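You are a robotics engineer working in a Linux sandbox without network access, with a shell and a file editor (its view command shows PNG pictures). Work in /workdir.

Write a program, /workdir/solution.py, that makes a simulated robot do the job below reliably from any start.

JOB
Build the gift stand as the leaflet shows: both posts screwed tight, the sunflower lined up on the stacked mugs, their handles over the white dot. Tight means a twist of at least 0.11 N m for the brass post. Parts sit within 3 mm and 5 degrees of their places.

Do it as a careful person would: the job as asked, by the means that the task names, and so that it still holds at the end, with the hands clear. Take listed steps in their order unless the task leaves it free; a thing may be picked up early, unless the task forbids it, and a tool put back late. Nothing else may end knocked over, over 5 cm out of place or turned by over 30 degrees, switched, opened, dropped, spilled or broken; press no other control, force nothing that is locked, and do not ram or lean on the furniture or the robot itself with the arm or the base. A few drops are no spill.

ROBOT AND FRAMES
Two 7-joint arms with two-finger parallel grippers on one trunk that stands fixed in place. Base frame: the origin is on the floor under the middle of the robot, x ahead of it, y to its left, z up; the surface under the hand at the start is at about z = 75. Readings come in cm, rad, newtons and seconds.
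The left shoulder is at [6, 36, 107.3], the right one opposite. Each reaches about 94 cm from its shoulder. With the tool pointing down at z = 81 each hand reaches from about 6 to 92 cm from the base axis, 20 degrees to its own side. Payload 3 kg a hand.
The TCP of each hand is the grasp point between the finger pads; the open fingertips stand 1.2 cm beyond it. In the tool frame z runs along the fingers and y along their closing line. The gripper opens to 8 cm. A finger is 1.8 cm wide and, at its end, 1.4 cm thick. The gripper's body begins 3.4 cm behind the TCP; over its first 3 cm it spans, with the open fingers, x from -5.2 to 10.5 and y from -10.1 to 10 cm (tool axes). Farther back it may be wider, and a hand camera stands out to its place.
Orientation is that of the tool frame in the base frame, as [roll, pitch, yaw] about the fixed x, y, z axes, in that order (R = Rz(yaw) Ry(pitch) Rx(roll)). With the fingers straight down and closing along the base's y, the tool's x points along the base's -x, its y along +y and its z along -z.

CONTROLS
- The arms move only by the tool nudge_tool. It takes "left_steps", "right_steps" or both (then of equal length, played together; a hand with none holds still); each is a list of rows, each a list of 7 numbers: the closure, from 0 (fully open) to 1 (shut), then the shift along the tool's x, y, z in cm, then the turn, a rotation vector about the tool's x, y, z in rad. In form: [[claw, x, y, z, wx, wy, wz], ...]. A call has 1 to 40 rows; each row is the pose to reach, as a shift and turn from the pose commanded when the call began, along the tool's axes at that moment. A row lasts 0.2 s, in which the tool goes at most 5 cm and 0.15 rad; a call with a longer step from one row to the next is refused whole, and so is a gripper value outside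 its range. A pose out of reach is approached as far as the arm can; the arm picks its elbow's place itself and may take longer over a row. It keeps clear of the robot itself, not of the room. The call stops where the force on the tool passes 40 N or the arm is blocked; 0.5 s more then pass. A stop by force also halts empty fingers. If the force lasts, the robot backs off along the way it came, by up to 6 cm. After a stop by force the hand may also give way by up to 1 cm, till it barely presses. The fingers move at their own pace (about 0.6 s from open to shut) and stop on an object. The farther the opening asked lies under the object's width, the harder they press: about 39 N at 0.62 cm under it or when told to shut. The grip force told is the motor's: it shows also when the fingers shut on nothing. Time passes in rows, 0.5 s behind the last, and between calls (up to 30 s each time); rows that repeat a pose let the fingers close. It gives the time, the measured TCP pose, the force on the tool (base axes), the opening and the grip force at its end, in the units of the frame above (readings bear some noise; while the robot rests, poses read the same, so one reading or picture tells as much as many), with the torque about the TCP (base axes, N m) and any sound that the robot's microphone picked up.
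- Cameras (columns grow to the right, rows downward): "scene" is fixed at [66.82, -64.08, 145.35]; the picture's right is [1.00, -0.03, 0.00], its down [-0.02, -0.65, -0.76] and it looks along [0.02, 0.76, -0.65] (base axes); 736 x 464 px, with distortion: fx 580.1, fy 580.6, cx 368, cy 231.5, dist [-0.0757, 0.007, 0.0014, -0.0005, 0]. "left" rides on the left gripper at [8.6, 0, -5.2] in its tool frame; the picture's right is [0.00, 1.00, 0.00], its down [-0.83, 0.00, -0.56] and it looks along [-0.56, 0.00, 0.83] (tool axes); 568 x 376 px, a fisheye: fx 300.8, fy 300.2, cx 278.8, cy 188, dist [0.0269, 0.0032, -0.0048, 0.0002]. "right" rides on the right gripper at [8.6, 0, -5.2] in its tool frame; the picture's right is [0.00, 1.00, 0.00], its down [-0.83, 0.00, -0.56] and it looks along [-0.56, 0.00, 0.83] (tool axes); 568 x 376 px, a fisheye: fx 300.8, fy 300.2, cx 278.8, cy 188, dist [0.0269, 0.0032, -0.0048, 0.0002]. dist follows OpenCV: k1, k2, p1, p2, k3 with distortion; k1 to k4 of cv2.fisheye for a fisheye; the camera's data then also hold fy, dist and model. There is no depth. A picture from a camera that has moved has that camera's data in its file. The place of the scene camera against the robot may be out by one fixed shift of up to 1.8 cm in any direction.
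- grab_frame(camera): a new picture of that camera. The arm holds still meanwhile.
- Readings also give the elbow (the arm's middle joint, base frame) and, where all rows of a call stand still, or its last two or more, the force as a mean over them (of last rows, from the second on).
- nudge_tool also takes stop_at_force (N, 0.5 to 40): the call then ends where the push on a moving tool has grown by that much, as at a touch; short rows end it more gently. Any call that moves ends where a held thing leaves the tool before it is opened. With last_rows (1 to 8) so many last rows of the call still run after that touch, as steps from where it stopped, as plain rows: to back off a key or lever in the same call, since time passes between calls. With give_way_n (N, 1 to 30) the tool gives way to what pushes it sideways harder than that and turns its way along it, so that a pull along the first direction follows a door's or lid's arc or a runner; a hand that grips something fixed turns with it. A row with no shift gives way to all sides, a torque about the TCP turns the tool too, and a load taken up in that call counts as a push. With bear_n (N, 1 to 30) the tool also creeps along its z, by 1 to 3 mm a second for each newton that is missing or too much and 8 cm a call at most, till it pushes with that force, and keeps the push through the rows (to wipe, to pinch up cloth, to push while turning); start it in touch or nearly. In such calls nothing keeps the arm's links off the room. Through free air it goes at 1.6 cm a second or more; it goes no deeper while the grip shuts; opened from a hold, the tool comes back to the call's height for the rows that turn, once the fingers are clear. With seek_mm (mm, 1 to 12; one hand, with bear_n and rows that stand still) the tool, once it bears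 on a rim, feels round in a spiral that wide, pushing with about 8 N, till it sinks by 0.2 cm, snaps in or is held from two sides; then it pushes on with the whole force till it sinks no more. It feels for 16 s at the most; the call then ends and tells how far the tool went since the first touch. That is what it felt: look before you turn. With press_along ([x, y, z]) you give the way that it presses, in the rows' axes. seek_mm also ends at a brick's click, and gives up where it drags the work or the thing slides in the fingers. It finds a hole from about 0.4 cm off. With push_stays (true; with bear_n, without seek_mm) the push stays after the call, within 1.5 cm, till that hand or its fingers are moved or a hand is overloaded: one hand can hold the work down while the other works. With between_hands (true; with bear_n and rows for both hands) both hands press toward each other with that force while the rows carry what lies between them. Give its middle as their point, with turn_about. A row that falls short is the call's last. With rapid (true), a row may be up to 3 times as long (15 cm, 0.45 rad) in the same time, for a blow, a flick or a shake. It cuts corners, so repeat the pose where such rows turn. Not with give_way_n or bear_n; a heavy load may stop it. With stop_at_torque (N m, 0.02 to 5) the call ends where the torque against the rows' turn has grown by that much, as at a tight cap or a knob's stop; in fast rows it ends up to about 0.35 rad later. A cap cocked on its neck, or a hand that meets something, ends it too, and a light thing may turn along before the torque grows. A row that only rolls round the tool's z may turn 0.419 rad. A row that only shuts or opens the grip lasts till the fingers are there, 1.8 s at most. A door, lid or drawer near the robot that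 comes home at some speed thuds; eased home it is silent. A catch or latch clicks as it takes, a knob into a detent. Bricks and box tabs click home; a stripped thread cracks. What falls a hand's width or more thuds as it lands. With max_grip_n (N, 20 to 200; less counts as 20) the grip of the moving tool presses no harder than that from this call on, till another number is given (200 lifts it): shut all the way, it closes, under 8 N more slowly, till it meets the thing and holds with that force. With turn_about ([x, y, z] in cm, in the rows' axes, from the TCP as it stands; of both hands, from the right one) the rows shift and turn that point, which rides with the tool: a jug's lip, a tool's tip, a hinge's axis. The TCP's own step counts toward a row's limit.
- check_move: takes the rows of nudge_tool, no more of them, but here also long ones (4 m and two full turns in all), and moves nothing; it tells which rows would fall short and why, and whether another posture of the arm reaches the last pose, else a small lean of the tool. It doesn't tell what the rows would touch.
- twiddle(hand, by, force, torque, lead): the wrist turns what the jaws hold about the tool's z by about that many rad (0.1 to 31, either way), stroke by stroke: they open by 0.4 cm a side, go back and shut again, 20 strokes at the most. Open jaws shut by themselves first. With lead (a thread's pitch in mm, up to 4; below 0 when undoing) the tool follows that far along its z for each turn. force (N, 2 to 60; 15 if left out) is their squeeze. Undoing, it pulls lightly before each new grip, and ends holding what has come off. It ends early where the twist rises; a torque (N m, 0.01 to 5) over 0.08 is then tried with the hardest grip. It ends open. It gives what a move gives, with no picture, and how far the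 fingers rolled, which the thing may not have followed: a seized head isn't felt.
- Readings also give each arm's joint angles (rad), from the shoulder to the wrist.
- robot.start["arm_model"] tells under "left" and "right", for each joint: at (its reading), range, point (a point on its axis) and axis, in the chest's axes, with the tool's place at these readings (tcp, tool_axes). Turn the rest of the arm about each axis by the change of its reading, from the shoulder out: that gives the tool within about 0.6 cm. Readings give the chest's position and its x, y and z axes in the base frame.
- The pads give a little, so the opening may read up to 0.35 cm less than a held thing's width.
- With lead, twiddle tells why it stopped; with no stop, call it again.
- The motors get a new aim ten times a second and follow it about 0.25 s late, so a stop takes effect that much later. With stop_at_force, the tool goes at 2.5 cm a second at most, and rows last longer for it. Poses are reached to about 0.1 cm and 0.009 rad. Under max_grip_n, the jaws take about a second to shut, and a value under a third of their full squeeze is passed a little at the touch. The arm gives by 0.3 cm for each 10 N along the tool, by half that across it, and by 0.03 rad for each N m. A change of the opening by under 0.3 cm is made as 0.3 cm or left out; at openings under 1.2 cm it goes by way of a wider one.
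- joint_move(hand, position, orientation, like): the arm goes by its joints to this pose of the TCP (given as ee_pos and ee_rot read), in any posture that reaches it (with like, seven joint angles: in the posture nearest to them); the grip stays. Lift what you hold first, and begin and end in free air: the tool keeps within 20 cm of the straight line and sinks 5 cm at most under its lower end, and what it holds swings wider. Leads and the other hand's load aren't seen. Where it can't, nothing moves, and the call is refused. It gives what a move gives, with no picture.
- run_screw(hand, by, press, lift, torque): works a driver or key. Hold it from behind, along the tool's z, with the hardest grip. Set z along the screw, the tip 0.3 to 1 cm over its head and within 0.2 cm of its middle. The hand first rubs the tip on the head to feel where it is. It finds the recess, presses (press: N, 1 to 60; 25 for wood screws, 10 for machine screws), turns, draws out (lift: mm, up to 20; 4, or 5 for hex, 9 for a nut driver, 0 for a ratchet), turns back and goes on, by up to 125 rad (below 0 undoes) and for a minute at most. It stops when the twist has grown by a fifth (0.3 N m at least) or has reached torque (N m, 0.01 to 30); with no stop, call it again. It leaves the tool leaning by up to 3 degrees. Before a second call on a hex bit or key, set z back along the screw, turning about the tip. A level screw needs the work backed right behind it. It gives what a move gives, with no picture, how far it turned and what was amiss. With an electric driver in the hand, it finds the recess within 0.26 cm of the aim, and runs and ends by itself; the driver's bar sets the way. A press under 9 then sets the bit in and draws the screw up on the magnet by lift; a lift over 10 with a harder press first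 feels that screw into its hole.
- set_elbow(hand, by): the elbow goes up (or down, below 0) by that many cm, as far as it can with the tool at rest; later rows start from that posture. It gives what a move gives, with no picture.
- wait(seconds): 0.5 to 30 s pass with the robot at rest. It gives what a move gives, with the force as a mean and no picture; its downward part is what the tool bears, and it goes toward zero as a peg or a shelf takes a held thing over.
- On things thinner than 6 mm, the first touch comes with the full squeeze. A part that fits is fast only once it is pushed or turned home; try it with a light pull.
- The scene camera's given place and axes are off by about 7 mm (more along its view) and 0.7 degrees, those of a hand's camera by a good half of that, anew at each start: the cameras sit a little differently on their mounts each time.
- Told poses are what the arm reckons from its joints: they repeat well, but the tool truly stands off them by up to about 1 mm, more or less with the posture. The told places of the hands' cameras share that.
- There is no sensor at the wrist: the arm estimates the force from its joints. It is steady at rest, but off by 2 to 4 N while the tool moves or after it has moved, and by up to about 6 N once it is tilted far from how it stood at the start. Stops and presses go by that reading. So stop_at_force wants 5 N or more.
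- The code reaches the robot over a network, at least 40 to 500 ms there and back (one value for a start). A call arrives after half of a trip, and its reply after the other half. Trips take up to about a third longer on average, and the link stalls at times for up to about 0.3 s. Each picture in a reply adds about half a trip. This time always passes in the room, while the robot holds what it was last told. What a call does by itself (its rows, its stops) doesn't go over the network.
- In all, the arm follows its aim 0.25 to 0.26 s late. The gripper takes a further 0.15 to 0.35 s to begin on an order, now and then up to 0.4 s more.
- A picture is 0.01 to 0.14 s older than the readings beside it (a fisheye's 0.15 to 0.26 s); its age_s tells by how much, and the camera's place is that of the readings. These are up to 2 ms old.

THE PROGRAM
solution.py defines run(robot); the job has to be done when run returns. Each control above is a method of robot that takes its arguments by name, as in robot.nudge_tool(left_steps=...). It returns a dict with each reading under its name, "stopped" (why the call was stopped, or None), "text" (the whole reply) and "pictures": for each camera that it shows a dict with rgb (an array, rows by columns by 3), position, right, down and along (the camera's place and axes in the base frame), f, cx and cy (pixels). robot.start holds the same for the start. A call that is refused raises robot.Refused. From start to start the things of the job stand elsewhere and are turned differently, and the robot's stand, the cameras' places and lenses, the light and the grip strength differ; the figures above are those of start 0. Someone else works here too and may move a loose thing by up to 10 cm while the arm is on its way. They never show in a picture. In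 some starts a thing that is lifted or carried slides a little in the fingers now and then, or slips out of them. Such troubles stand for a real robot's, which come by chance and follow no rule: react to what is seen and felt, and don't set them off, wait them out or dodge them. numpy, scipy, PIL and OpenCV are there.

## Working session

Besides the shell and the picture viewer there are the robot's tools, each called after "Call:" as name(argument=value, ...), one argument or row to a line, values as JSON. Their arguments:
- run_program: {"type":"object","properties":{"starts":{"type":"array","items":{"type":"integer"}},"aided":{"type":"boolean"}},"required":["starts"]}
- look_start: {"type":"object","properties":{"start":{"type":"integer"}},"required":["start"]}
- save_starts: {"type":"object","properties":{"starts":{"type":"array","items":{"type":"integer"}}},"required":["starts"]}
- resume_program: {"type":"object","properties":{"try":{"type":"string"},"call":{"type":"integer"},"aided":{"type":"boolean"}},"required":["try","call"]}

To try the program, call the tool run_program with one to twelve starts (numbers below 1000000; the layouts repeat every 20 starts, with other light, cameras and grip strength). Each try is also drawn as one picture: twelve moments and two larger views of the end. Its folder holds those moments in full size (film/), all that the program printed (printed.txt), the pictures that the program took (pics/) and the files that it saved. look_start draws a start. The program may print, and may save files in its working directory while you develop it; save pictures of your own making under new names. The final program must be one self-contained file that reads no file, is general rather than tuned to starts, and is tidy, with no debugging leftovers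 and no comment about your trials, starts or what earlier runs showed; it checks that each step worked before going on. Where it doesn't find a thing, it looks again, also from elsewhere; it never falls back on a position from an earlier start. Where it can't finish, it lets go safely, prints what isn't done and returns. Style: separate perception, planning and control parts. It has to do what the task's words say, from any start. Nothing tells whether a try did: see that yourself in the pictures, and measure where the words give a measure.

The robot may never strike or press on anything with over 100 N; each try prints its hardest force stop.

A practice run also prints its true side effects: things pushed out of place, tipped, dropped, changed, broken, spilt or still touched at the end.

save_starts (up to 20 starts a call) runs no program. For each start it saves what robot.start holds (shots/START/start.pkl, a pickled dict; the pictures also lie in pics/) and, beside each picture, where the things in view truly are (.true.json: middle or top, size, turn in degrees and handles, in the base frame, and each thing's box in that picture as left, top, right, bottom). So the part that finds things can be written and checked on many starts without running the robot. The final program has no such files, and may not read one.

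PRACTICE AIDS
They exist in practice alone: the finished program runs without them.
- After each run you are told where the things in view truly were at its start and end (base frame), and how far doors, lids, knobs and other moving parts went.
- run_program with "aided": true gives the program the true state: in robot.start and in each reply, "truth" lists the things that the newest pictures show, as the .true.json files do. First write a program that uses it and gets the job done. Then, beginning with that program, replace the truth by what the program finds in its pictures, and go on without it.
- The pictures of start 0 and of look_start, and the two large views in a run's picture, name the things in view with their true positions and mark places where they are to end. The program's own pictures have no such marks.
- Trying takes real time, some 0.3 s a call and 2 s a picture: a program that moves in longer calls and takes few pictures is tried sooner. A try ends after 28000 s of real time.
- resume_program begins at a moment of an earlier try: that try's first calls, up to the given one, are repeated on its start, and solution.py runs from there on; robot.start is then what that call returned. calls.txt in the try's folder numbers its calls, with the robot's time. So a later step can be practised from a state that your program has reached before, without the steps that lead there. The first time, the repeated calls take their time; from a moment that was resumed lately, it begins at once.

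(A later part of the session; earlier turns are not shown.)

```bash
cd /workdir; cat src/a_geometry.py src/b_shapes.py src/c_kit.py src/c_robot.py
```

```text
"""Builds the gift stand: posts, stacked mugs, coasters, bar and spoons, in the leaflet's order.

Lengths are in cm and angles in rad. A pose is a 4 x 4 matrix in the robot's base frame.
"""
import collections
import contextlib
import copy
import itertools
from dataclasses import dataclass, field, replace
from functools import lru_cache

import cv2
import numpy as np
from scipy.spatial.transform import Rotation

# ======================================================================================
# Geometry
# ======================================================================================

X, Y, Z = np.eye(3)
DEG = np.pi / 180
TOOL_DOWN = np.diag([-1.0, 1.0, -1.0])


def unit(v):
    v = np.asarray(v, float)
    return v / np.maximum(np.linalg.norm(v, axis=-1, keepdims=True), 1e-12)


def dot(a, b):
    return np.sum(a * b, axis=-1)


def wrap(angle, period=2 * np.pi):
    return (angle + period / 2) % period - period / 2


def rot(rotvec):
    return cv2.Rodrigues(np.asarray(rotvec, float))[0]


def rotvec_of(matrix):
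    return Rotation.from_matrix(matrix[:3, :3]).as_rotvec()


def pose(position=(0, 0, 0), rotation=None):
    out = np.eye(4)
    out[:3, 3] = position
    if rotation is not None:
        out[:3, :3] = rotation
    return out


def upright(position, yaw=0.0):
    return pose(position, rot(Z * yaw))


def inverse(frame):
    return pose(-frame[:3, :3].T @ frame[:3, 3], frame[:3, :3].T)


def apply(frame, points):
    return np.asarray(points, float) @ frame[:3, :3].T + frame[:3, 3]


def shifted(frame, shift):
    return pose(frame[:3, 3] + shift, frame[:3, :3])


def turned(frame, rotvec, centre):
    turn = rot(rotvec)
    return pose(centre + turn @ (frame[:3, 3] - centre), turn @ frame[:3, :3])


def yaw_of(frame):
    return np.arctan2(frame[1, 0] - frame[0, 1], frame[0, 0] + frame[1, 1])


def tilt_of(frame):
    return np.arccos(np.clip(frame[2, 2], -1, 1))


def gap(a, b):
    """Distance and angle between two poses."""
    return np.linalg.norm(a[:3, 3] - b[:3, 3]), np.linalg.norm(rotvec_of(inverse(a) @ b))


def between(start, end, share):
    step = inverse(start) @ end
    return start @ pose(share * step[:3, 3], rot(share * rotvec_of(step)))


def swing(start, end):
    """The shortest rotation, as a rotation vector, that takes one direction to another."""
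    axis = np.cross(start, end)
    return unit(axis) * np.arctan2(np.linalg.norm(axis), np.dot(start, end))


def best_first(scored):
    return sorted(scored, key=lambda entry: -entry[0])


def heading(azimuth):
    return np.array([np.cos(azimuth), np.sin(azimuth), 0.0])


def tool_axes(azimuth, pitch, camera_up=True):
    """Fingers closing level and pitched from straight down toward the azimuth."""
    return rot(Z * azimuth) @ rot(-Y * pitch) @ TOOL_DOWN @ rot(Z * np.pi * camera_up)


# ======================================================================================
# Shapes: solids for clearance and sight lines, outlines for finding things in pictures
# ======================================================================================

@dataclass
class Solid:
    """A box between two corners, or the cylinder along z that fits into that box."""
    low: tuple
    high: tuple
    round: bool = False

    def __post_init__(self):
        self.centre = (np.array(self.high) + self.low) / 2
        self.half = np.abs(np.array(self.high) - self.low) / 2

    def corners(self):
        angles = np.arange(16) * np.pi / 8
        around = np.c_[np.cos(angles), np.sin(angles)] if self.round else itertools.product((-1, 1), repeat=2)
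        return self.centre + self.half * [(*xy, z) for xy in around for z in (-1, 1)]

    def surface(self, spacing=0.6):
        """Points on the top and the sides."""
        ticks = [np.linspace(-h, h, int(2 * h / spacing) + 2) for h in self.half]
        points = np.stack(np.meshgrid(*ticks, indexing="ij"), -1).reshape(-1, 3)
        extent = np.abs(points[:, :2] / self.half[:2]).max(1)
        if self.round:
            points[:, :2] = unit(points[:, :2]) * (extent * self.half[0])[:, None]
        return points[(extent > 0.999) | (points[:, 2] > 0.999 * self.half[2])] + self.centre

    def hides(self, eye, points, slack):
        """Whether the solid lies on the sight line to each point, more than slack before it."""
        start, rays = eye - self.centre, points - eye
        rays = np.where(np.abs(rays) < 1e-9, 1e-9, rays)
        ends = np.sort([(-self.half - start) / rays, (self.half - start) / rays], axis=0)
        enter, leave = ends[0].max(1), ends[1].min(1)
        if self.round:
            square = (rays[:, :2] ** 2).sum(1)
            middle = -rays[:, :2] @ start[:2] / square
            chord = middle ** 2 - (start[:2] @ start[:2] - self.half[0] ** 2) / square
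            reach = np.sign(chord) * np.sqrt(np.abs(chord))
            enter, leave = np.maximum(enter, middle - reach), np.minimum(leave, middle + reach)
        length = np.linalg.norm(rays, axis=1)
        return (enter < leave) & (enter * length > 1.5) & (enter * length < length - slack)


def block(size_x, size_y, bottom, top, at=(0, 0)):
    return Solid((at[0] - size_x / 2, at[1] - size_y / 2, bottom),
                 (at[0] + size_x / 2, at[1] + size_y / 2, top))


def rod(diameter, bottom, top, at=(0, 0)):
    box = block(diameter, diameter, bottom, top, at)
    return Solid(box.low, box.high, round=True)


# An outline is a table with a row for each point of a contour. The contour runs along the tangent,
# at the radius from the centre, on the side that outward names (on the other one if flip is -1).
# The colour grows by about contrast from outside to inside; zero stands for any change.
# A row with a face shows only from the side to which that face points.
OUTLINE = np.dtype([("centre", float, 3), ("tangent", float, 3), ("outward", float, 3),
                    ("contrast", float, 3), ("face", float, 3), ("radius", float), ("flip", float)])
ANY, LIGHTER, MORE_BLUE = np.zeros(3), unit([1, 1, 1]), np.array([0.0, 0.0, 1.0])


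def contour(centre, tangent, outward, contrast=ANY, face=0, radius=0.0):
    rows = np.zeros(len(centre), OUTLINE)
    for name, value in zip(OUTLINE.names, (centre, unit(tangent), outward, contrast, face, radius, 1)):
        rows[name] = value
    return rows


def along(start, end, spacing):
    start, end = np.array(start, float), np.array(end, float)
    length = np.linalg.norm(end - start)
    steps = np.linspace(0.15, length - 0.15, max(2, round(length / spacing)))
    return start + steps[:, None] * unit(end - start)


def line(start, end, outward, spacing=0.4, **look):
    return contour(along(start, end, spacing), np.subtract(end, start), outward, **look)


def sides_of(a, b):
    return (a, b), (-a, b), (b, a), (-b, a)


def rectangle(centre, a, b, spacing=0.4, **look):
    """The edges of the rectangle that reaches by the vectors a and b from its centre."""
    return np.concatenate([line(centre + out - run, centre + out + run, unit(out), spacing, **look)
                           for out, run in sides_of(a, b)])


def box_edges(box, spacing=0.8, **look):
    """The edges of a box's top, and those of its bottom where they show."""
    top, bottom = box.centre + box.half * Z, box.centre - box.half * Z
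    a, b = box.half * X, box.half * Y
    return np.concatenate([rectangle(top, a, b, spacing, **look), *(
        line(bottom + out - run, bottom + out + run, unit(out) - Z, 2 * spacing, face=unit(out))
        for out, run in sides_of(a, b))])


def oval(centre, a, b, count, span=np.pi, **look):
    """An ellipse with the half axes a and b, or its arc within span of a."""
    angles = ((np.arange(count) + 0.5) / count * 2 - 1)[:, None] * span
    spokes = np.cos(angles) * a + np.sin(angles) * b
    return contour(centre + spokes, np.cos(angles) * b - np.sin(angles) * a, unit(spokes), **look)


def circle(centre, diameter, count, **look):
    return oval(centre, X * diameter / 2, Y * diameter / 2, count, **look)


def tube(rows):
    """The two sides of a round rod that runs along a contour."""
    rows = np.repeat(rows, 2)
    rows["flip"][::2], rows["outward"] = -1, 0
    return rows


def moved(rows, frame):
    rows = rows.copy()
    rows["centre"] = apply(frame, rows["centre"])
    for name in ("tangent", "outward", "face"):
        rows[name] = rows[name] @ frame[:3, :3].T
    return rows


def flanks(diameter, bottom, top, spacing=0.4, **look):
    return tube(line(bottom * Z, top * Z, 0, spacing, radius=diameter / 2, **look))


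class Shape:
    def __init__(self, solids, *outlines):
        self.solids = solids
        self.outline = np.concatenate(outlines or [np.zeros(0, OUTLINE)])
        self.surface = np.concatenate([solid.surface() for solid in solids])
        self.corners = np.concatenate([solid.corners() for solid in solids])
        self.centre, self.half = (self.corners.min(0) + self.corners.max(0)) / 2, np.ptp(self.corners, axis=0) / 2
        self.table = [np.float32([getattr(solid, name) for solid in solids]).T[..., None]
                      for name in ("centre", "half", "round")]
        self.radius = np.linalg.norm(self.surface - self.centre, axis=1).max()

    def distance(self, points):
        """How far each point lies outside the solids."""
        centres, halves, rounds = self.table
        x, y, z = np.abs(points.T.astype(np.float32)[:, None] - centres)
        x, y, z = np.where(rounds, np.hypot(x, y), x) - halves[0], np.where(rounds, -99, y) - halves[1], z - halves[2]
        outside = np.sqrt(np.maximum(x, 0) ** 2 + np.maximum(y, 0) ** 2 + np.maximum(z, 0) ** 2)
        return (outside + np.minimum(np.maximum(np.maximum(x, y), z), 0)).min(0)


@dataclass(eq=False)
class Thing:
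    """A named shape in a pose. With a carrier, such as a hand or a rack, it rides along with that."""
    name: str
    shape: Shape
    local: np.ndarray
    carrier: object = None

    @property
    def frame(self):
        return self.carrier.frame @ self.local if self.carrier else self.local

    @frame.setter
    def frame(self, frame):
        self.local = inverse(self.carrier.frame) @ frame if self.carrier else frame

    def ride(self, carrier):
        frame, self.carrier = self.frame, carrier
        self.frame = frame

    def bearers(self):
        """The thing itself, its carrier, that one's carrier, and so on."""
        return [self, *(self.carrier.bearers() if isinstance(self.carrier, Thing) else ())]

    @property
    def position(self):
        return self.frame[:3, 3]

    @property
    def centre(self):
        return apply(self.frame, self.shape.centre)

    def at(self, frame):
        return Thing(self.name, self.shape, frame)

    def surface(self):
        return apply(self.frame, self.shape.surface)

    def hides(self, eye, points, slack=0.25):
        back = inverse(self.frame)
        eye, points = apply(back, eye), apply(back, points)
        towards = self.shape.centre - eye
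        if np.all(towards @ towards - (unit(points - eye) @ towards) ** 2 > self.shape.radius ** 2):
            return np.zeros(len(points), bool)
        return np.any([solid.hides(eye, points, slack) for solid in self.shape.solids], axis=0)


def surface_of(things):
    return np.concatenate([thing.surface() for thing in things] or [np.zeros((0, 3))])


def separation(thing, points, most=2.0):
    """How far a thing is from the nearest of some points, up to most; below 0 if one lies inside it."""
    corners = apply(thing.frame, thing.shape.corners)
    for axis in (2, 0, 1):
        values = points[:, axis]
        points = points[(values > corners[:, axis].min() - most) & (values < corners[:, axis].max() + most)]
    if not len(points):
        return most
    return min(most, float(thing.shape.distance(apply(inverse(thing.frame), points)).min()))


# ======================================================================================
# The kit: the shapes of its parts, each standing on z = 0 of its own frame
# ======================================================================================

STUDS = [(3.6, 5.0), (3.6, -5.0)]
RECESS = (-1.4, 0.0)
SLOTS = [(-1.6, y) for y in (7.6, -7.6, 10.6, -10.6)]
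BASE_HEIGHT, RECESS_DEPTH, SLOT_DEPTH, MUG_PITCH = 2.0, 0.5, 1.2, 4.5
BASE = Shape(
    [block(11.6, 26, -BASE_HEIGHT, 0), *(rod(0.55, 0, 1.2, stud) for stud in STUDS)],
    rectangle((0, 0, 0), 5.8 * X, 13 * Y, 0.8),
    circle((-1.4, -4.3, 0.04), 1.2, 24, contrast=LIGHTER),
    *(rectangle((*slot, 0), 3.56 * X, 0.3 * Y, contrast=-LIGHTER) for slot in SLOTS))

POST = Shape(
    [rod(1.55, 0, 3), rod(0.92, 3, 16.3), rod(2.1, 16.3, 19.1), rod(0.66, 19.1, 20.6)],
    flanks(1.55, 0, 2.9, 0.2, contrast=-MORE_BLUE),
    flanks(0.92, 3.3, 15.9, 0.6, contrast=-MORE_BLUE),
    flanks(2.1, 16.5, 19.1, 0.25, contrast=-MORE_BLUE),
    flanks(0.66, 19.1, 20.2, 0.25, contrast=-MORE_BLUE),
    circle((0, 0, 0), 1.55, 16, contrast=-MORE_BLUE),
    circle((0, 0, 19.1), 2.1, 20))

HANDLE = Shape(
    [rod(5.5, 0, 5), block(1.8, 0.6, 1.1, 4.5, (3.6, 0))],
    tube(oval((2.75, 0, 2.83), 1.52 * X, 1.4 * Z, 14, 1.25, radius=0.3)))
MUG = Shape(
    HANDLE.solids,
    tube(circle((0, 0, 5), 5.09, 36, radius=0.22, contrast=LIGHTER)),
    HANDLE.outline,
    flanks(5.5, 0.6, 4.5),
    *(line((2.66, y, 0.6), (2.66, y, 4.5), unit([-0.2, y, 0]), face=unit([2.66, y, 0])) for y in (0.72, -0.72)))

COASTER = Shape(
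    [block(7, 0.5, 0, 7)],
    *(oval(3.5 * Z + 0.25 * face, 1.25 * X, 1.25 * Z, 24, contrast=-LIGHTER, face=face) for face in (Y, -Y)),
    *(line(3.5 * Z + out - run + depth * face, 3.5 * Z + out + run + depth * face, outward, **look)
      for face in (Y, -Y) for out, run in sides_of(3.5 * X, 3.5 * Z) for depth, outward, look in (
          (0.15, face, dict(contrast=-MORE_BLUE, face=unit(out))), (0.25, unit(out), dict(face=-unit(out))))))

SPOON = Shape(
    [rod(0.57, 0, 7.2), rod(1.3, 7.2, 7.5), block(1.7, 0.3, 7.5, 9.6), block(1.1, 0.2, 9.6, 10.4)],
    contour([0.28 * Z] * 6, [heading(n * np.pi / 6) for n in range(6)], -Z, radius=0.28),
    flanks(0.57, 0.3, 7.1),
    *(circle(height * Z, 1.3, 16) for height in (7.2, 7.52)),
    oval((0, 0, 8.9), 1.5 * Z, 0.86 * X, 24, 2.6, radius=0.1))

PIN_HOLES, SPOON_HOLES = (5.0, -5.0), (8.0, -8.0, 10.7, -10.7)
BAR = Shape(
    [block(2.4, 24.4, 0, 1.2)],
    box_edges(block(2.4, 24.4, 0, 1.2), contrast=LIGHTER),
    *(circle((0, y, 1.2), 0.75, 12, contrast=-LIGHTER) for y in PIN_HOLES + SPOON_HOLES))


def boxes(*solids):
    return Shape(solids, *(box_edges(solid) for solid in solids))


BAR_REST = boxes(block(5, 1, 0, 1.2, (0, 6)), block(5, 1, 0, 1.2, (0, -6)), block(1, 11, 0, 0.4, (2, 0)))
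POST_RACK = boxes(block(11.6, 5, 0, 4))
SPOON_RACK = boxes(block(13, 3, 0, 4.5))
COASTER_RACK = boxes(block(9, 13.2, 0, 1.6))
LEAFLET = Shape([block(0.4, 42, 0, 29.7, (0.2, 0))], rectangle(14.85 * Z, 21 * Y, 14.85 * Z, 1.5, contrast=LIGHTER))
LEAFLET_LEAN = 25 * DEG

# Each rack with the name and the shape of what it holds, and the places of those parts in it.
RACKS = {
    "post rack": (POST_RACK, "post", POST, [(x, 0, 0.4) for x in (-3.4, 3.4)]),
    "spoon rack": (SPOON_RACK, "spoon", SPOON, [(x, 0, 0.4) for x in (-4.95, -1.65, 1.65, 4.95)]),
    "coaster rack": (COASTER_RACK, "coaster", COASTER, [(0, y, 0.4) for y in (-4.95, -1.65, 1.65, 4.95)])}
MUG_HUES = {"green mug": 122, "teal mug": 178, "blue mug": 217, "orange mug": 23}


@dataclass(eq=False)
class Step:
    """Parts that are alike, and their places in the frame of what carries them."""
    names: list
    places: list
    carrier: str = "base"


STEPS = [
    Step(["post 1", "post 2"], [pose((*stud, 0)) for stud in STUDS]),
    *(Step([name], [upright((*RECESS, level * MUG_PITCH - RECESS_DEPTH), -np.pi / 2)])
      for level, name in enumerate(MUG_HUES)),
    Step([f"coaster {n}" for n in (1, 2, 3, 4)], [pose((*slot, -SLOT_DEPTH)) for slot in SLOTS]),
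    Step(["bar"], [pose((3.6, 0, 19.05))]),
    Step([f"spoon {n}" for n in (1, 2, 3, 4)], [pose((0, y, -6.0)) for y in SPOON_HOLES], "bar")]
PARTS = [name for step in STEPS for name in step.names]


def step_of(name):
    return next(step for step in STEPS if name in step.names)


# ======================================================================================
# The robot's shape
# ======================================================================================

FULL_OPENING, FINGER_TIP = 8.0, 1.2
CAMERA = pose((8.64, 0, -5.22), rot(-Y * 34.2 * DEG) @ rot(Z * np.pi / 2))
FINGER = [(1.45, -0.5, FINGER_TIP), (1.75, -1.1, -0.5), (2.1, -1.8, -1.1), (2.5, -3.5, -1.8)]
HAND_BODY = [Solid((-1.7, -10.2, -5), (1.7, 10.2, -3.4)), Solid((-2.5, -10.2, -7.5), (2.5, 10.2, -5)),
             Solid((-3.1, -10.3, -12.6), (3.1, 10.3, -7.5)), Solid((-5.3, -1.7, -9.4), (-2, 1.7, -4.7)),
             Solid((7.4, -1.3, -8.4), (11, 1.3, -5)), Solid((3, -0.6, -10), (8, 0.6, -7)), rod(9, -25, -12.6)]

# The edges of the open fingers' pads, as the hand's own camera sees them.
PADS = Shape(
    [block(0.1, 0.1, -20, -19)],
    *(edge for side in (4.9, -4.9) for edge in (
        line((0.875, side, -0.5), (0.875, side, 0.91), side * Y, 0.17, contrast=-LIGHTER),
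        line((0.875, side, -0.5), (-0.875, side, -0.5), side * Y, 0.2, contrast=-LIGHTER),
        line((0.875, 0.84 * side, 0.91), (0.875, side, 0.91), X + Z, 0.15),
        line((-1.04, 0.84 * side, -0.5), (-1.04, side, -0.5), -X - Z, 0.2))))


@lru_cache
def hand_shape(opening):
    return Shape([Solid((-0.9, side * opening / 2, back), (0.9, side * (opening / 2 + thickness), front))
                  for side in (1, -1) for thickness, back, front in FINGER] + HAND_BODY)
```

```bash
cd /workdir; cat src/d_vision.py
```

```text
# ======================================================================================
# Perception: cameras, and fitting outlines to the edges in their pictures
# ======================================================================================

@dataclass(eq=False)
class Offset:
    """A small correction to a camera's told pose, in the camera's own axes."""
    frame: np.ndarray = field(default_factory=pose)


class View:
    """A picture, with the camera that took it and the things that may hide others in it.

    A hand's camera is placed by the pose of its tool, which is steadier than the place told with the picture.
    """

    def __init__(self, picture, tool, mount, arms, things):
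        self.picture, self.tool = picture, tool
        self.lens = [picture[key] for key in ("model", "f", "fy", "cx", "cy", "dist")]
        axes = Rotation.from_matrix(np.transpose([picture["right"], picture["down"], picture["along"]]))
        self.told = pose(picture["position"], axes.as_matrix()) if tool is None else tool @ CAMERA
        self.mount, self.offset, self.arms, self.things, self.grains = mount, Offset(), arms, things, {}
        self.image = cv2.GaussianBlur(np.asarray(picture["rgb"], np.float32) / 255, (0, 0), 0.6)

    @property
    def frame(self):
        return self.told @ self.mount.frame @ self.offset.frame

    @property
    def eye(self):
        return self.frame[:3, 3]

    def project(self, points):
        model, fx, fy, cx, cy, k = self.lens
        x, y, z = np.moveaxis(apply(inverse(self.frame), points), -1, 0)
        if model == "fisheye":
            radius = np.hypot(x, y) + 1e-9
            angle = np.minimum(np.arctan2(radius, z), 1.5)
            scale = angle * np.polyval([*k[3::-1], 1], angle ** 2) / radius
            u, v = x * scale, y * scale
        else:
            x, y = (np.clip(side / np.maximum(z, 1e-3), -1.5, 1.5) for side in (x, y))
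            square = x * x + y * y
            scale = np.polyval([k[4], k[1], k[0], 1], square)
            u = x * scale + 2 * k[2] * x * y + k[3] * (square + 2 * x * x)
            v = y * scale + 2 * k[3] * x * y + k[2] * (square + 2 * y * y)
        return np.stack([fx * u + cx, fy * v + cy], -1)

    def inside(self, pixels, margin=3):
        size = np.array(self.image.shape[1::-1])
        return np.all((pixels > margin) & (pixels < size - 1 - margin), axis=-1)

    def sees(self, points, name=None):
        seen = self.inside(self.project(points))
        for thing in (*self.arms, *self.things.values()):
            if thing.name != name and seen.any():
                seen &= ~thing.hides(self.eye, points)
        return seen

    def sample(self, pixels, image=None):
        return cv2.remap(self.image if image is None else image, pixels.astype(np.float32), None,
                         cv2.INTER_LINEAR, borderMode=cv2.BORDER_REPLICATE)


@dataclass
class Trace:
    """The visible contour points of a thing in a view. The normals are a pixel long, or longer at close range."""
    points: np.ndarray
    pixels: np.ndarray
    normals: np.ndarray
    contrast: np.ndarray
    rows: np.ndarray


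def trace(view, thing):
    rows = moved(thing.shape.outline, thing.frame)
    sight, tangents = unit(rows["centre"] - view.eye), rows["tangent"]
    across = np.cross(tangents, sight)
    facing = np.sum(unit(across) * rows["outward"], 1)
    sides = unit(across) * (np.where(facing < 0, -1, 1) * rows["flip"])[:, None]
    points = rows["centre"] + sides * rows["radius"][:, None]
    seen = (np.linalg.norm(across, axis=1) > 0.08) & view.sees(points + 0.08 * sides, thing.name)
    seen &= ~thing.hides(view.eye, points + 0.05 * sides)
    seen &= (np.abs(facing) > 0.15) | ~rows["outward"].any(1)
    seen &= (np.sum(rows["face"] * sight, 1) < -0.15) | ~rows["face"].any(1)
    points, tangents, sides = points[seen], tangents[seen], sides[seen]
    pixels = view.project(points)
    normals = unit(view.project(points + 0.01 * tangents) - pixels) @ [[0, 1], [-1, 0]]
    normals *= np.sign(np.sum(normals * (view.project(points + 0.01 * sides) - pixels), 1))[:, None]
    normals *= np.maximum(1, SHAPE_ERROR * view.lens[1] / np.linalg.norm(points - view.eye, axis=1))[:, None]
    return Trace(points, pixels, normals, rows["contrast"][seen], np.flatnonzero(seen))


def strength(change, contrast):
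    """How well a change of colour per pixel, from outside to inside, suits the contrast."""
    return np.where(contrast.any(-1), np.sum(change * contrast, -1), np.linalg.norm(change, axis=-1))


def nearest_edges(view, traced, reach):
    """For each contour point: how many normals outward its edge lies, and how clear that is (0 to 1)."""
    steps = np.arange(-reach - 1.0, reach + 1.01, 0.5)
    colours = view.sample(traced.pixels[:, None] + steps[:, None] * traced.normals[:, None])
    slope = strength(colours[:, :-2] - colours[:, 2:], traced.contrast[:, None])
    before, here, after = slope[:, :-2], slope[:, 1:-1], slope[:, 2:]
    peaks = (here >= before) & (here > after) & (here > FAINTEST_EDGE)
    best = np.argmax(peaks * here * np.exp(-(steps[2:-2] / reach) ** 2), axis=1)
    before, here, after, found = (a[np.arange(len(best)), best] for a in (before, here, after, peaks))
    shift = 0.25 * (after - before) / np.maximum(2 * here - before - after, 1e-6)
    return (steps[2:-2][best] + shift) * found, found * np.minimum(here / CLEAR_EDGE, 1)


FAINTEST_EDGE, CLEAR_EDGE = 0.012, 0.04
EDGE_NOISE, SHAPE_ERROR = 1.0, 0.055


def twist(values):
    return pose(values[:3], rot(values[3:]))


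def leverage(pull, points, frame):
    """How the points' image distances change as they move with a frame, in that frame's axes."""
    turn = frame[:3, :3]
    return np.hstack([pull @ turn, np.cross(points - frame[:3, 3], pull) @ turn])


def fit(pairs, freedoms, reaches=(4, 3, 2, 2, 2)):
    """Moves things and camera offsets until the outlines of the (view, thing) pairs meet their edges.

    freedoms gives, for each thing or offset that may move, the twists by which it is uncertain.
    """
    starts = {item: item.frame.copy() for item in freedoms}
    slots = {item: slice(6 * i, 6 * i + 6) for i, item in enumerate(freedoms)}
    values = np.zeros(6 * len(freedoms))
    for reach in reaches:
        normal, drift = np.eye(len(values)), -values
        for view, thing in pairs:
            traced = trace(view, thing)
            if not len(traced.points):
                continue
            misses, clarity = nearest_edges(view, traced, reach)
            shifts = view.project(traced.points[:, None] + 0.01 * np.eye(3)) - traced.pixels[:, None]
            pull = dot(shifts, traced.normals[:, None]) / (0.01 * dot(traced.normals, traced.normals))[:, None]
            rows = np.zeros((len(pull), len(values)))
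            for item in (*thing.bearers(), view.mount, view.offset):
                if item in slots:
                    sign, frame = (1, item.frame) if isinstance(item, Thing) else (-1, view.frame)
                    rows[:, slots[item]] = sign * leverage(pull, traced.points, frame) @ freedoms[item]
            weights = clarity / (1 + (misses / (0.15 * reach ** 1.7)) ** 2) / EDGE_NOISE ** 2
            normal += rows.T @ (rows * weights[:, None])
            drift += rows.T @ (weights * misses)
        values += np.linalg.solve(normal, drift)
        for item, start in starts.items():
            item.frame = start @ twist(freedoms[item] @ values[slots[item]])


def freedom(shifts, turns, about=None):
    """Uncertainties along and about the axes of a pose, which is given in the item's own frame."""
    about = pose() if about is None else about
    axes = about[:3, :3]
    return np.block([[axes * shifts, np.cross(about[:3, 3], axes.T).T * turns], [0 * axes, axes * turns]])


def on_level(frame, shift=0.5, turn=0.1, tilt=0.0):
    """The freedom of a thing that rests on a level surface."""
    return freedom((shift, shift, 0.01), (tilt, tilt, turn), pose(rotation=frame[:3, :3].T))


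def hits(views, thing, reach=2):
    """For each visible point of a thing's outline: how surely it lies on an edge."""
    found = [np.zeros(0)]
    for view in views:
        traced = trace(view, thing)
        if len(traced.points):
            misses, clarity = nearest_edges(view, traced, reach)
            found.append(clarity * (np.abs(misses) < 0.45 * reach))
    return np.concatenate(found)


def support(views, thing):
    """The share of a thing's visible outline that lies on an edge."""
    found = hits(views, thing)
    return found.sum() / max(len(found), 20)


def belief(views, *things):
    """Like the support, but about a half for things of which little can be seen."""
    found = np.concatenate([hits(views, thing) for thing in things])
    return (found.sum() + 10) / (len(found) + 20)


def evidence(views, thing):
    """How many more of a thing's visible outline points lie on an edge than would by chance."""
    return np.sum(hits(views, thing) - 0.4)


def refitted(views, thing, loose, reaches=(6, 4, 3, 2, 2, 2)):
    fit([(view, thing) for view in views], {thing: loose}, reaches)
    return thing


def contest(views, part, rivals):
    """Gives a part the first rival's pose, unless the views clearly favour another's; tells the belief in it."""
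    scores = [evidence(views, rival) for rival in rivals]
    scores[0] += 4 + 0.1 * abs(scores[0])
    part.frame = rivals[np.argmax(scores)].frame
    return belief(views, part)


def edge_directions(view):
    """Which way the edges run, as doubled angles, in the picture without the lens's distortion; and its extent."""
    across, down = (np.arange(-half, half + 1) / view.lens[1] for half in FLAT_HALF)
    pixels = np.float32([view.project(apply(view.frame, np.outer(across, X) + row * Y + Z)) for row in down])
    flat, inside = view.sample(pixels), view.inside(pixels)[..., None]
    gx, gy = (cv2.Sobel(flat, -1, *order, scale=1 / 8) for order in ((1, 0), (0, 1)))
    doubled = np.stack([dot(gy, gy) - dot(gx, gx), -2 * dot(gx, gy)], -1)
    doubled *= inside / (np.linalg.norm(doubled, axis=-1, keepdims=True) + (CLEAR_EDGE / 2) ** 2)
    return np.int8(127 * np.dstack([doubled, inside]))


def grain(view, blur):
    """A view's edge directions, spread by a blur, with 127 standing for 1."""
    if not view.grains:
        view.grains[0] = edge_directions(view)
    if blur not in view.grains:
        spread = cv2.GaussianBlur(np.float32(view.grains[0][..., :2]), (0, 0), blur) * ((1 + 0.3 * blur) / 127)
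        view.grains[blur] = np.dstack([np.int8(np.rint(127 * np.tanh(spread))), view.grains[0][..., 2]])
    return view.grains[blur]


FLAT_HALF, BATCH = (470, 300), 16000


def sight_terms(rows, back):
    """Affine maps from a shift in a camera's axes to each row's place, direction in the picture and facing."""
    rows = moved(rows, back)
    factors = np.zeros((6, len(rows), 3))
    factors[:3], factors[5] = np.eye(3)[:, None], rows["face"]
    factors[3:5] = rows["tangent"].T[:2, :, None] * Z - rows["tangent"][:, 2:] * np.eye(3)[:2, None]
    return np.ascontiguousarray(np.dstack([factors, dot(factors, rows["centre"])]).transpose(0, 2, 1), np.float32)


def agreement(views, shape, frames, shifts, step):
    """For each frame moved by each shift: how well the pictures' edges run along the shape's outline."""
    outline = shape.outline[::(len(shape.outline) // (40 if len(shifts) > 500 or step > 0.5 else 100)) | 1]
    rows = np.concatenate([moved(outline, frame) for frame in frames])
    side, mean = np.float32(rows["radius"] * rows["flip"]), np.ones(len(outline), np.float32) / len(outline) / 127
    scores, witnesses = np.zeros((2, len(shifts), len(frames)))
    size = 1 + BATCH // len(rows)
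    for view in views:
        focal, back = np.float32(view.lens[1]), inverse(view.frame)
        range_ = np.linalg.norm(frames[0][:3, 3] + shifts.mean(0) - view.eye)
        edges = grain(view, max(1, round(0.6 * step * float(focal) / range_)))
        moves, terms = np.float32(np.c_[shifts @ back[:3, :3].T, np.ones(len(shifts))]), sight_terms(rows, back)
        for batch in (slice(start, start + size) for start in range(0, len(shifts), size)):
            x, y, z, dx, dy, facing = moves[batch] @ terms
            square, scale = dx * dx + dy * dy + 1e-9, focal / np.maximum(z, 0.1)
            if side.any():
                aside = side / np.sqrt(square)
                x, y = x - aside * dy, y + aside * dx
            found = cv2.remap(edges, x * scale + FLAT_HALF[0], y * scale + FLAT_HALF[1], cv2.INTER_NEAREST)
            match = (found[..., 0] * (dx * dx - dy * dy) + found[..., 1] * (2 * dx * dy)) * (facing <= 0) / square
            for total, values in ((scores, match), (witnesses, np.float32(found[..., 2]))):
                total[batch] += (values.reshape(-1, len(mean)) @ mean).reshape(-1, len(frames))
    return (scores / np.sqrt(witnesses + 0.5)).T


def lattice(reach, step, a=X, b=Y):
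    """Shifts along two directions, as far as the reach (one number, or one for each direction)."""
    u, v = np.meshgrid(*(np.arange(-(far // step), far // step + 1) * step for far in np.broadcast_to(reach, 2)))
    return u.reshape(-1, 1) * a + v.reshape(-1, 1) * b


def spins(frame, span, step, axis=Z, centre=None):
    centre = frame[:3, 3] if centre is None else centre
    return [turned(frame, axis * angle, centre) for angle in np.arange(-(span // step), span // step + 1) * step]


def guesses(views, shape, frames, shifts, step):
    """Yields poses that lie apart, as (agreement, pose), the best agreeing first."""
    scores = agreement(views, shape, frames, shifts, step)
    best = scores.max(0)
    while best.max() > -np.inf:
        index = np.argmax(best)
        yield best[index], shifted(frames[np.argmax(scores[:, index])], shifts[index])
        best[np.linalg.norm(shifts - shifts[index], axis=1) < 1.6 * step] = -np.inf
```

```bash
cd /workdir; cat src/e_scene.py
```

```text
# ======================================================================================
# Perception: finding the kit
# ======================================================================================

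TABLE_GUESS = np.array([76.0, 0.0, 75.0])
TABLE_REACH = (24, 42)
MOUNT_FREEDOM = freedom((0.4, 0.4, 0.8), 0.01)
SCENE_FREEDOM = freedom(1.0, 0.012)
POSE_FREEDOM = freedom(0.06, 0.001)


def sweep(views, shape, frame, reach, span, step):
    """Guesses for a thing that rests within a reach and a turn of a pose."""
    frames = spins(frame, span, min(0.25, (step + step ** 2) / shape.radius))
    return guesses(views, shape, frames, lattice(reach, step), step)


def settled(views, thing, tilt=0.0):
    return refitted(views, thing, on_level(thing.frame, tilt=tilt), (4, 3, 2, 2, 2))


def settle(views, thing, tilt=0.0):
    return support(views, settled(views, thing, tilt))


def free_of(others, thing, found):
    """Those of some guesses in which a thing does not reach into the points of others."""
    return (guess for guess in found if separation(thing.at(guess[1]), others, 0) > -0.75)


def narrowed(views, thing, coarse, span, count):
    """Makes the first of some coarse guesses finer, and gives the best few of them as things."""
    others = surface_of(other for other in views[0].things.values() if other.name != thing.name)
    pool = list(itertools.islice(free_of(others, thing, coarse), 10 * count))
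    for nearby, keep in ((1.3, 3 * count), (3.5, count)):
        sweeps = ((sweep(views, thing.shape, frame, nearby, span, 0.25), frame) for _, frame in pool)
        finer, pool = [next(free_of(others, thing, found), (-1, frame)) for found, frame in sweeps], []
        for guess in best_first(finer):
            if len(pool) < keep and all(gap(guess[1], frame)[0] > 1 for _, frame in pool):
                pool.append(guess)
    return [thing.at(frame) for _, frame in pool]


def candidates(views, thing, reach, span=np.pi):
    """Where the pictures may show a thing around its resting pose, as (support, thing), the best first."""
    coarse = sweep(views, thing.shape, thing.frame, reach, span, 0.8)
    found = narrowed(views, thing, coarse, min(span, 1.5 / thing.shape.radius), 6)
    return best_first([(settle(views, other), other) for other in found])


def mug_name(views, mug):
    """Names a mug by the hue of its inner wall."""
    wall = apply(mug.frame, circle((0, 0, 4.0), 4.6, 24)["centre"])
    colours = []
    for view in views:
        seen = view.sees(wall, mug.name) & (np.sum((apply(mug.frame, 4 * Z) - wall) * (view.eye - wall), 1) > 0)
        colours += list(view.sample(view.project(wall)[None])[0][seen])
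    hue = cv2.cvtColor(np.float32([[np.median(colours or [ANY], axis=0)]]), cv2.COLOR_RGB2HSV)[0, 0, 0]
    return min(MUG_HUES, key=lambda name: abs(wrap(hue - MUG_HUES[name], 360)))


def find_handle(views, mug):
    """Turns a mug about its axis if its handle shows better elsewhere; one that should show and doesn't counts less."""
    def merit(frame):
        return np.sum(hits(views, Thing(mug.name, HANDLE, frame), 3) - 0.55) + 2 * (gap(frame, mug.frame)[1] < 0.01)

    mug.frame = max(spins(mug.frame, np.pi, 0.05, mug.frame[:3, 2]), key=merit)


def find_base(views):
    return candidates(views, Thing("base", BASE, upright(TABLE_GUESS + BASE_HEIGHT * Z)), TABLE_REACH)[0][1]


def calibrate(views, base):
    """Fits the hand cameras' mounts and the base to the base's and the finger pads' edges; tells whether they fit."""
    mounts = {view.mount: MOUNT_FREEDOM for view in views}
    pads = [(View(view.picture, view.tool, view.mount, [], {}), Thing("pads", PADS, view.tool)) for view in views]
    base.frame = next(sweep(views, BASE, base.frame, 4, 0.1, 0.6))[1]
    pairs = [(view, base) for view in views]
    fit(pairs, {**mounts, base: on_level(base.frame)}, (14, 14, 12, 10, 8, 6, 5, 4, 3))
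    loose = {**mounts, base: freedom(1, (0.001, 0.001, 0.05)), **{view.offset: POSE_FREEDOM for view in views}}
    fit(pairs, loose, (3, 2, 2))
    for view in views:
        view.offset.frame = pose()
    fit(pairs + pads, loose, (8, 6, 5, 4, 3, 2, 2, 2))
    if support(views, base) > 0.6:
        return True
    for item in (*mounts, *(view.offset for view in views)):
        item.frame = pose()
    return False


def assembly(carrier, things):
    """One shape for things that keep their places about a carrier."""
    back = inverse(carrier.frame)
    return Shape(carrier.shape.solids, *(moved(thing.shape.outline, back @ thing.frame) for thing in things))


def calibrate_fixed(view):
    """Fits the fixed camera's mount to the things that the hands' cameras have found."""
    base, things = view.things["base"], view.things.values()
    seen = next(sweep([view], assembly(base, things), base.frame, 6, 0.02, 0.3))[1][:3, 3]
    shift, sight = base.position - seen, unit(seen - view.eye)
    view.mount.frame = pose((shift - sight * np.dot(shift, sight)) @ view.told[:3, :3])
    fit([(view, thing) for thing in things], {view.mount: SCENE_FREEDOM}, (6, 5, 4, 4, 3, 3, 2, 2))


def find_rack(views, things, name, middle):
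    """Adds a rack, and those of its missing parts that show in it."""
    shape, kind, part_shape, places = RACKS[name]
    if name not in things:
        filled = Shape(shape.solids, shape.outline, *(moved(part_shape.outline[::3], pose(at)) for at in places))
        score, rack = candidates(views, Thing(name, filled, middle), TABLE_REACH, np.pi / 2)[0]
        if score < 0.4:
            return
        things[name] = Thing(name, shape, rack.frame)
    missing = [part for part in (f"{kind} {n + 1}" for n in range(len(places))) if part not in things]
    frames = [things[name].frame @ pose(at) for at in places]
    frames = [frame for frame in frames
              if all(gap(frame, other.frame)[0] > 1 for other in things.values() if other.shape is part_shape)]
    if missing:
        parts = [Thing(f"place {n}", part_shape, frame) for n, frame in enumerate(frames)]
        things.update({part.name: part for part in parts})
        scores = [settle(views, part, 0.03) for part in parts]
        for part in parts:
            del things[part.name]
        shown = [part for score, part in zip(scores, parts) if score > max(0.3, sorted(scores)[-len(missing)] - 1e-6)]
        for part, found in zip(missing, shown):
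            things[part] = Thing(part, part_shape, found.frame)
            things[part].ride(things[name])


def mugs_near(views, mug, reach):
    """The mugs that show around a resting pose, as (support, mug) named by their hues, the best first."""
    found = []
    for score, other in candidates(views, mug, reach, 0):
        if score > 0.3:
            find_handle(views, other)
        score, other.name = settle(views, other), mug_name(views, other)
        found.append((score, other))
    return best_first(found)


def bars_near(views, frame, table, reach):
    """Where the bar may lie around a pose, on the table or on its rest, as (support, bar), the best first."""
    frames = [shifted(frame, (table + height - frame[2, 3]) * Z) for height in (0, 1.2)]
    return best_first([found for at in frames for found in candidates(views, Thing("bar", BAR, at), reach, np.pi / 2)])


def find_kit(views, things):
    """Adds what the views show of the kit and is not yet among the things; the base must be there."""
    base = things["base"]
    table = base.position[2] - BASE_HEIGHT
    middle = upright([*TABLE_GUESS[:2], table])
    for name in RACKS:
        find_rack(views, things, name, middle)
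    if not all(name in things for name in MUG_HUES):
        for score, mug in mugs_near(views, Thing("mug", MUG, middle), TABLE_REACH):
            if score > 0.5:
                things.setdefault(mug.name, mug)
    if "bar" not in things:
        score, bar = bars_near(views, middle, table, TABLE_REACH)[0]
        if score > 0.7:
            things["bar"] = bar
    if "rest" not in things:
        score, rest = candidates(views, Thing("rest", BAR_REST, middle), TABLE_REACH)[0]
        if score > 0.8:
            things["rest"] = rest
        elif "bar" in things and things["bar"].position[2] > table + 0.6:
            things["rest"] = Thing("rest", Shape([block(6, 16, -1.2, 0)]), things["bar"].frame)
    if "leaflet" not in things:
        behind = pose(base.position + [18, 0, -BASE_HEIGHT], rot(Y * LEAFLET_LEAN))
        score, leaflet = candidates(views, Thing("leaflet", LEAFLET, behind), (10, 20), 0.35)[0]
        if score > 0.5:
            things["leaflet"] = leaflet


# ======================================================================================
# Perception: keeping track of what was found. Each function tells how well the views bear its result out.
# ======================================================================================

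# The play of a part in its seat: the turns to try, and how uncertain each is about the part's axes.
SEAT_PLAY = {POST: ([0.1 * X, 0.1 * Y], (0.02, 0.02, 0.001)),
             MUG: ([0.1 * X, 0.1 * Y, 0.2 * Z], (0.02, 0.02, 0.1)),
             COASTER: ([0.055 * X, 0.11 * X], (0.03, 0.005, 0.01)),
             BAR: ([0.1 * Y, 0.05 * X], (0.01, 0.02, 0.01)),
             SPOON: ([0.1 * X, 0.1 * Y, 1.0 * Z], (0.02, 0.02, 0.001))}


def metal_views(views, part):
    """For a part of steel or brass: the views with only what is thin and more or less blue than its surroundings."""
    sign = {SPOON: 1, POST: -1}.get(part.shape)
    views = [copy.copy(view) for view in views if sign]
    for view in views:
        red, _, blue = cv2.split(view.image)
        thin = cv2.morphologyEx(sign * (blue - red) / (blue + red + 0.1), cv2.MORPH_TOPHAT, np.ones((25, 25)))
        view.image, view.grains = np.clip(thin - 0.07, 0, 0.25)[..., None] * np.float32(0.7 * sign * MORE_BLUE), {}
    return views


def track_carrier(views, carrier):
    """Refits the base, a rack or the bar with what it carries, and brings the other views in line with the first."""
    if carrier.carrier:
        score = track_carrier(views, carrier.carrier)
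        refitted(views, carrier, freedom(0.1, 0.005), (3, 2, 2))
        return score
    group = [thing for thing in views[0].things.values() if carrier in thing.bearers()]

    def refit(frame):
        carrier.frame = frame
        loose = {carrier: freedom((0.3, 0.3, 0.05), (0.0005, 0.0005, 0.02)),
                 **{view.offset: freedom(0.15, 0.001) for view in views[1:]}}
        fit([(view, thing) for view in views for thing in group], loose, (8, 6, 4, 3, 2, 2))
        carrier.frame = upright(carrier.position, yaw_of(carrier.frame))
        return belief(views, *group), carrier.frame

    score, frame = refit(carrier.frame)
    if score < 0.4:
        elsewhere = itertools.islice(sweep(views, assembly(carrier, group), frame, 11, 0.6, 0.5), 3)
        other = best_first([refit(guess) for _, guess in elsewhere])[0]
        score, frame = other if other[0] > 0.6 else refit(frame)
    carrier.frame = frame
    return score


def track_resting(views, part):
    """Refits a part that rests on the table, near where it is thought to be."""
    start, views = part.frame, views + metal_views(views, part)
    nearby = itertools.islice(sweep(views, part.shape, start, 1.5, 0.2 * (part.shape is not MUG), 0.15), 3)
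    contest(views, part, [settled(views, part.at(frame)) for frame in (start, *(guess for _, guess in nearby))])
    if part.shape is MUG and gap(start, part.frame)[0] > 0.4:
        find_handle(views, part)
    return settle(views, part)


def track_held(views, part):
    """Refits a part in the fingers of the hand that took the first view, where it may have slid."""
    tool = views[0].tool

    def rival(frame, shift, turn):
        loose = freedom((shift, 0.08, shift), (0.015, turn, 0.015), inverse(frame) @ tool)
        return refitted(views, part.at(frame), loose)

    frames = spins(part.frame, 0.7, 0.25 / part.shape.radius, tool[:3, 1], tool[:3, 3])
    slid = guesses(views, part.shape, frames, lattice(2.5, 0.2, tool[:3, 0], tool[:3, 2]), 0.2)
    rivals = [rival(frame, 0.3, 0.05) for _, frame in itertools.islice(slid, 4)]
    return contest(views, part, [rival(part.frame, 0.08, 0.01), *rivals])


def track_seated(views, part, seat):
    """Refits a part that should have the pose of its seat, but may lean or still be where it was last seen."""
    turns, looseness = SEAT_PLAY[part.shape]
    askew = [seat @ pose(rotation=rot(sign * turn)) for turn in turns for sign in (1, -1)]
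    rivals = [refitted(views, part.at(frame), freedom(0.12, looseness)) for frame in (seat, part.frame, *askew)]
    return contest(views, part, [*rivals, part.at(seat)] if part.shape is COASTER else [part.at(seat), *rivals])


# ======================================================================================
# Perception: finding a part again after it fell or was moved
# ======================================================================================

RELIEF_CELL, OVERHANG = 0.3, 4.0

# The ranges of the tilt about its own x, in degrees, in which a part may come to rest.
REPOSES = {POST: [(0, 0), (30, 150)], SPOON: [(30, 150)], COASTER: [(15, 165)], BAR: [(-45, 45)],
           MUG: [(-35, 35), (90, 90)]}


def relief(things, table):
    """Gives a function that tells the height of what a part could lie on under each of some points."""
    heights = np.full((1024, 1024), table, np.float32)

    def cells(points):
        return np.int32((points[..., :2] - TABLE_GUESS[:2]) / RELIEF_CELL + len(heights) / 2 + 0.5)

    solids = [apply(thing.frame, solid.corners()) for thing in things for solid in thing.shape.solids]
    for corners in sorted(solids, key=lambda corners: corners[:, 2].max()):
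        if corners[:, 2].min() < table + OVERHANG:
            cv2.fillConvexPoly(heights, cv2.convexHull(cells(corners)), corners[:, 2].max())
    return lambda points: cv2.remap(heights, np.int16(cells(points)), None, cv2.INTER_NEAREST)


def landings(shape, ground, places):
    """Yields, as (attitude, places of the centre), the ways in which a shape lies lowest over some places."""
    points = shape.surface[::len(shape.surface) // 50]
    step = min(0.25, 1.2 / shape.radius)
    for yaw, (low, high) in itertools.product(np.arange(0, 2 * np.pi, step), REPOSES[shape]):
        tilts = np.linspace(low, high, 1 + 2 * int((high - low) * DEG / step / 2)) * DEG
        attitudes = [pose(rotation=rot(Z * yaw) @ rot(X * tilt)) @ pose(-shape.centre) for tilt in tilts]
        levels = np.array([(ground(places[:, None] + body) - body[:, 2]).max(1)
                           for body in (apply(attitude, points) for attitude in attitudes)])
        lowest = np.argmin(levels, axis=0)
        for index in np.unique(lowest):
            yield attitudes[index], (places + np.outer(levels[index], Z))[lowest == index]


def fall_guesses(views, shape, ground, places):
    """Yields poses that differ in which a shape may have come to rest, as (agreement, pose), the best first."""
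    ways = list(landings(shape, ground, places))
    scores = np.concatenate([agreement(views, shape, [attitude], centres, 0.8)[0] for attitude, centres in ways])
    attitudes = np.float32([attitude for attitude, centres in ways for _ in centres])
    centres = np.concatenate([centres for _, centres in ways])
    while scores.max() > -np.inf:
        index = np.argmax(scores)
        yield scores[index], shifted(attitudes[index], centres[index])
        near = np.flatnonzero(np.linalg.norm(centres - centres[index], axis=1) < 1.3)
        scores[near[attitudes[near, :3, 2] @ attitudes[index, :3, 2] > 0.5]] = -np.inf


def loosely_fitted(views, part):
    return refitted(views, part, freedom(0.5, 0.1, pose(part.shape.centre)), (6, 4, 3, 2, 2))


def in_seats(views, part):
    """The part in each free seat, in its rack or on the stand, in which the views show it."""
    things = views[0].things
    seats = [(name, pose(at)) for name, (*_, shape, places) in RACKS.items() if shape is part.shape for at in places]
    seats += [(step_of(part.name).carrier, place) for place in step_of(part.name).places]
    seated = [Thing(part.name, part.shape, place, things[name]) for name, place in seats if name in things]
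    return [one for one in seated if is_single(things, one) and track_seated(views, one, one.frame) > 0.55]


def fallen(views, part, reach):
    """The part in each pose within a reach of where it last was in which the views show it."""
    things, metal = views[0].things, metal_views(views, part)
    ground = relief([thing for thing in things.values() if thing is not part], things["base"].position[2] - BASE_HEIGHT)
    coarse = fall_guesses(metal or views, part.shape, ground, part.centre * (1, 1, 0) + lattice(reach, 0.8))
    found = narrowed(metal or views, part, coarse, 1.5 / part.shape.radius, 14 if part.shape is SPOON else 7)
    found = [loosely_fitted(metal or views, one) for one in (part.at(part.frame), *found)]
    return [one for one in found if is_single(things, one) and support(metal or views, one) > (0.4 if metal else 0.52)]


def is_single(things, part):
    """Whether a part is not just another one of its kind, in that one's place."""
    return all(np.linalg.norm(part.centre - other.centre) > 1.2 for other in things.values()
               if other.shape is part.shape and other.name != part.name)


def find_part(views, part, reach):
    """Looks for a part in its seats or else within a reach of where it last was; tells whether it was found."""
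    found = in_seats(views, part) or fallen(views, part, reach)
    found = [one for one in found if part.shape is not MUG or mug_name(views, one) == part.name]
    if not found:
        return False
    views = views + metal_views(views, part) * (found[0].carrier is None)
    best = max(found, key=lambda one: evidence(views, one))
    if part.shape is MUG:
        find_handle(views, best)
    if part.shape is SPOON:
        best.frame = max(spins(best.frame, 1.6, 0.26, best.frame[:3, 2]), key=lambda at: evidence(views, part.at(at)))
    frame, part.carrier = loosely_fitted(views, best).frame, best.carrier
    part.frame = frame if tilt_of(frame) > 0.035 else upright(frame[:3, 3], yaw_of(frame))
    return True
```

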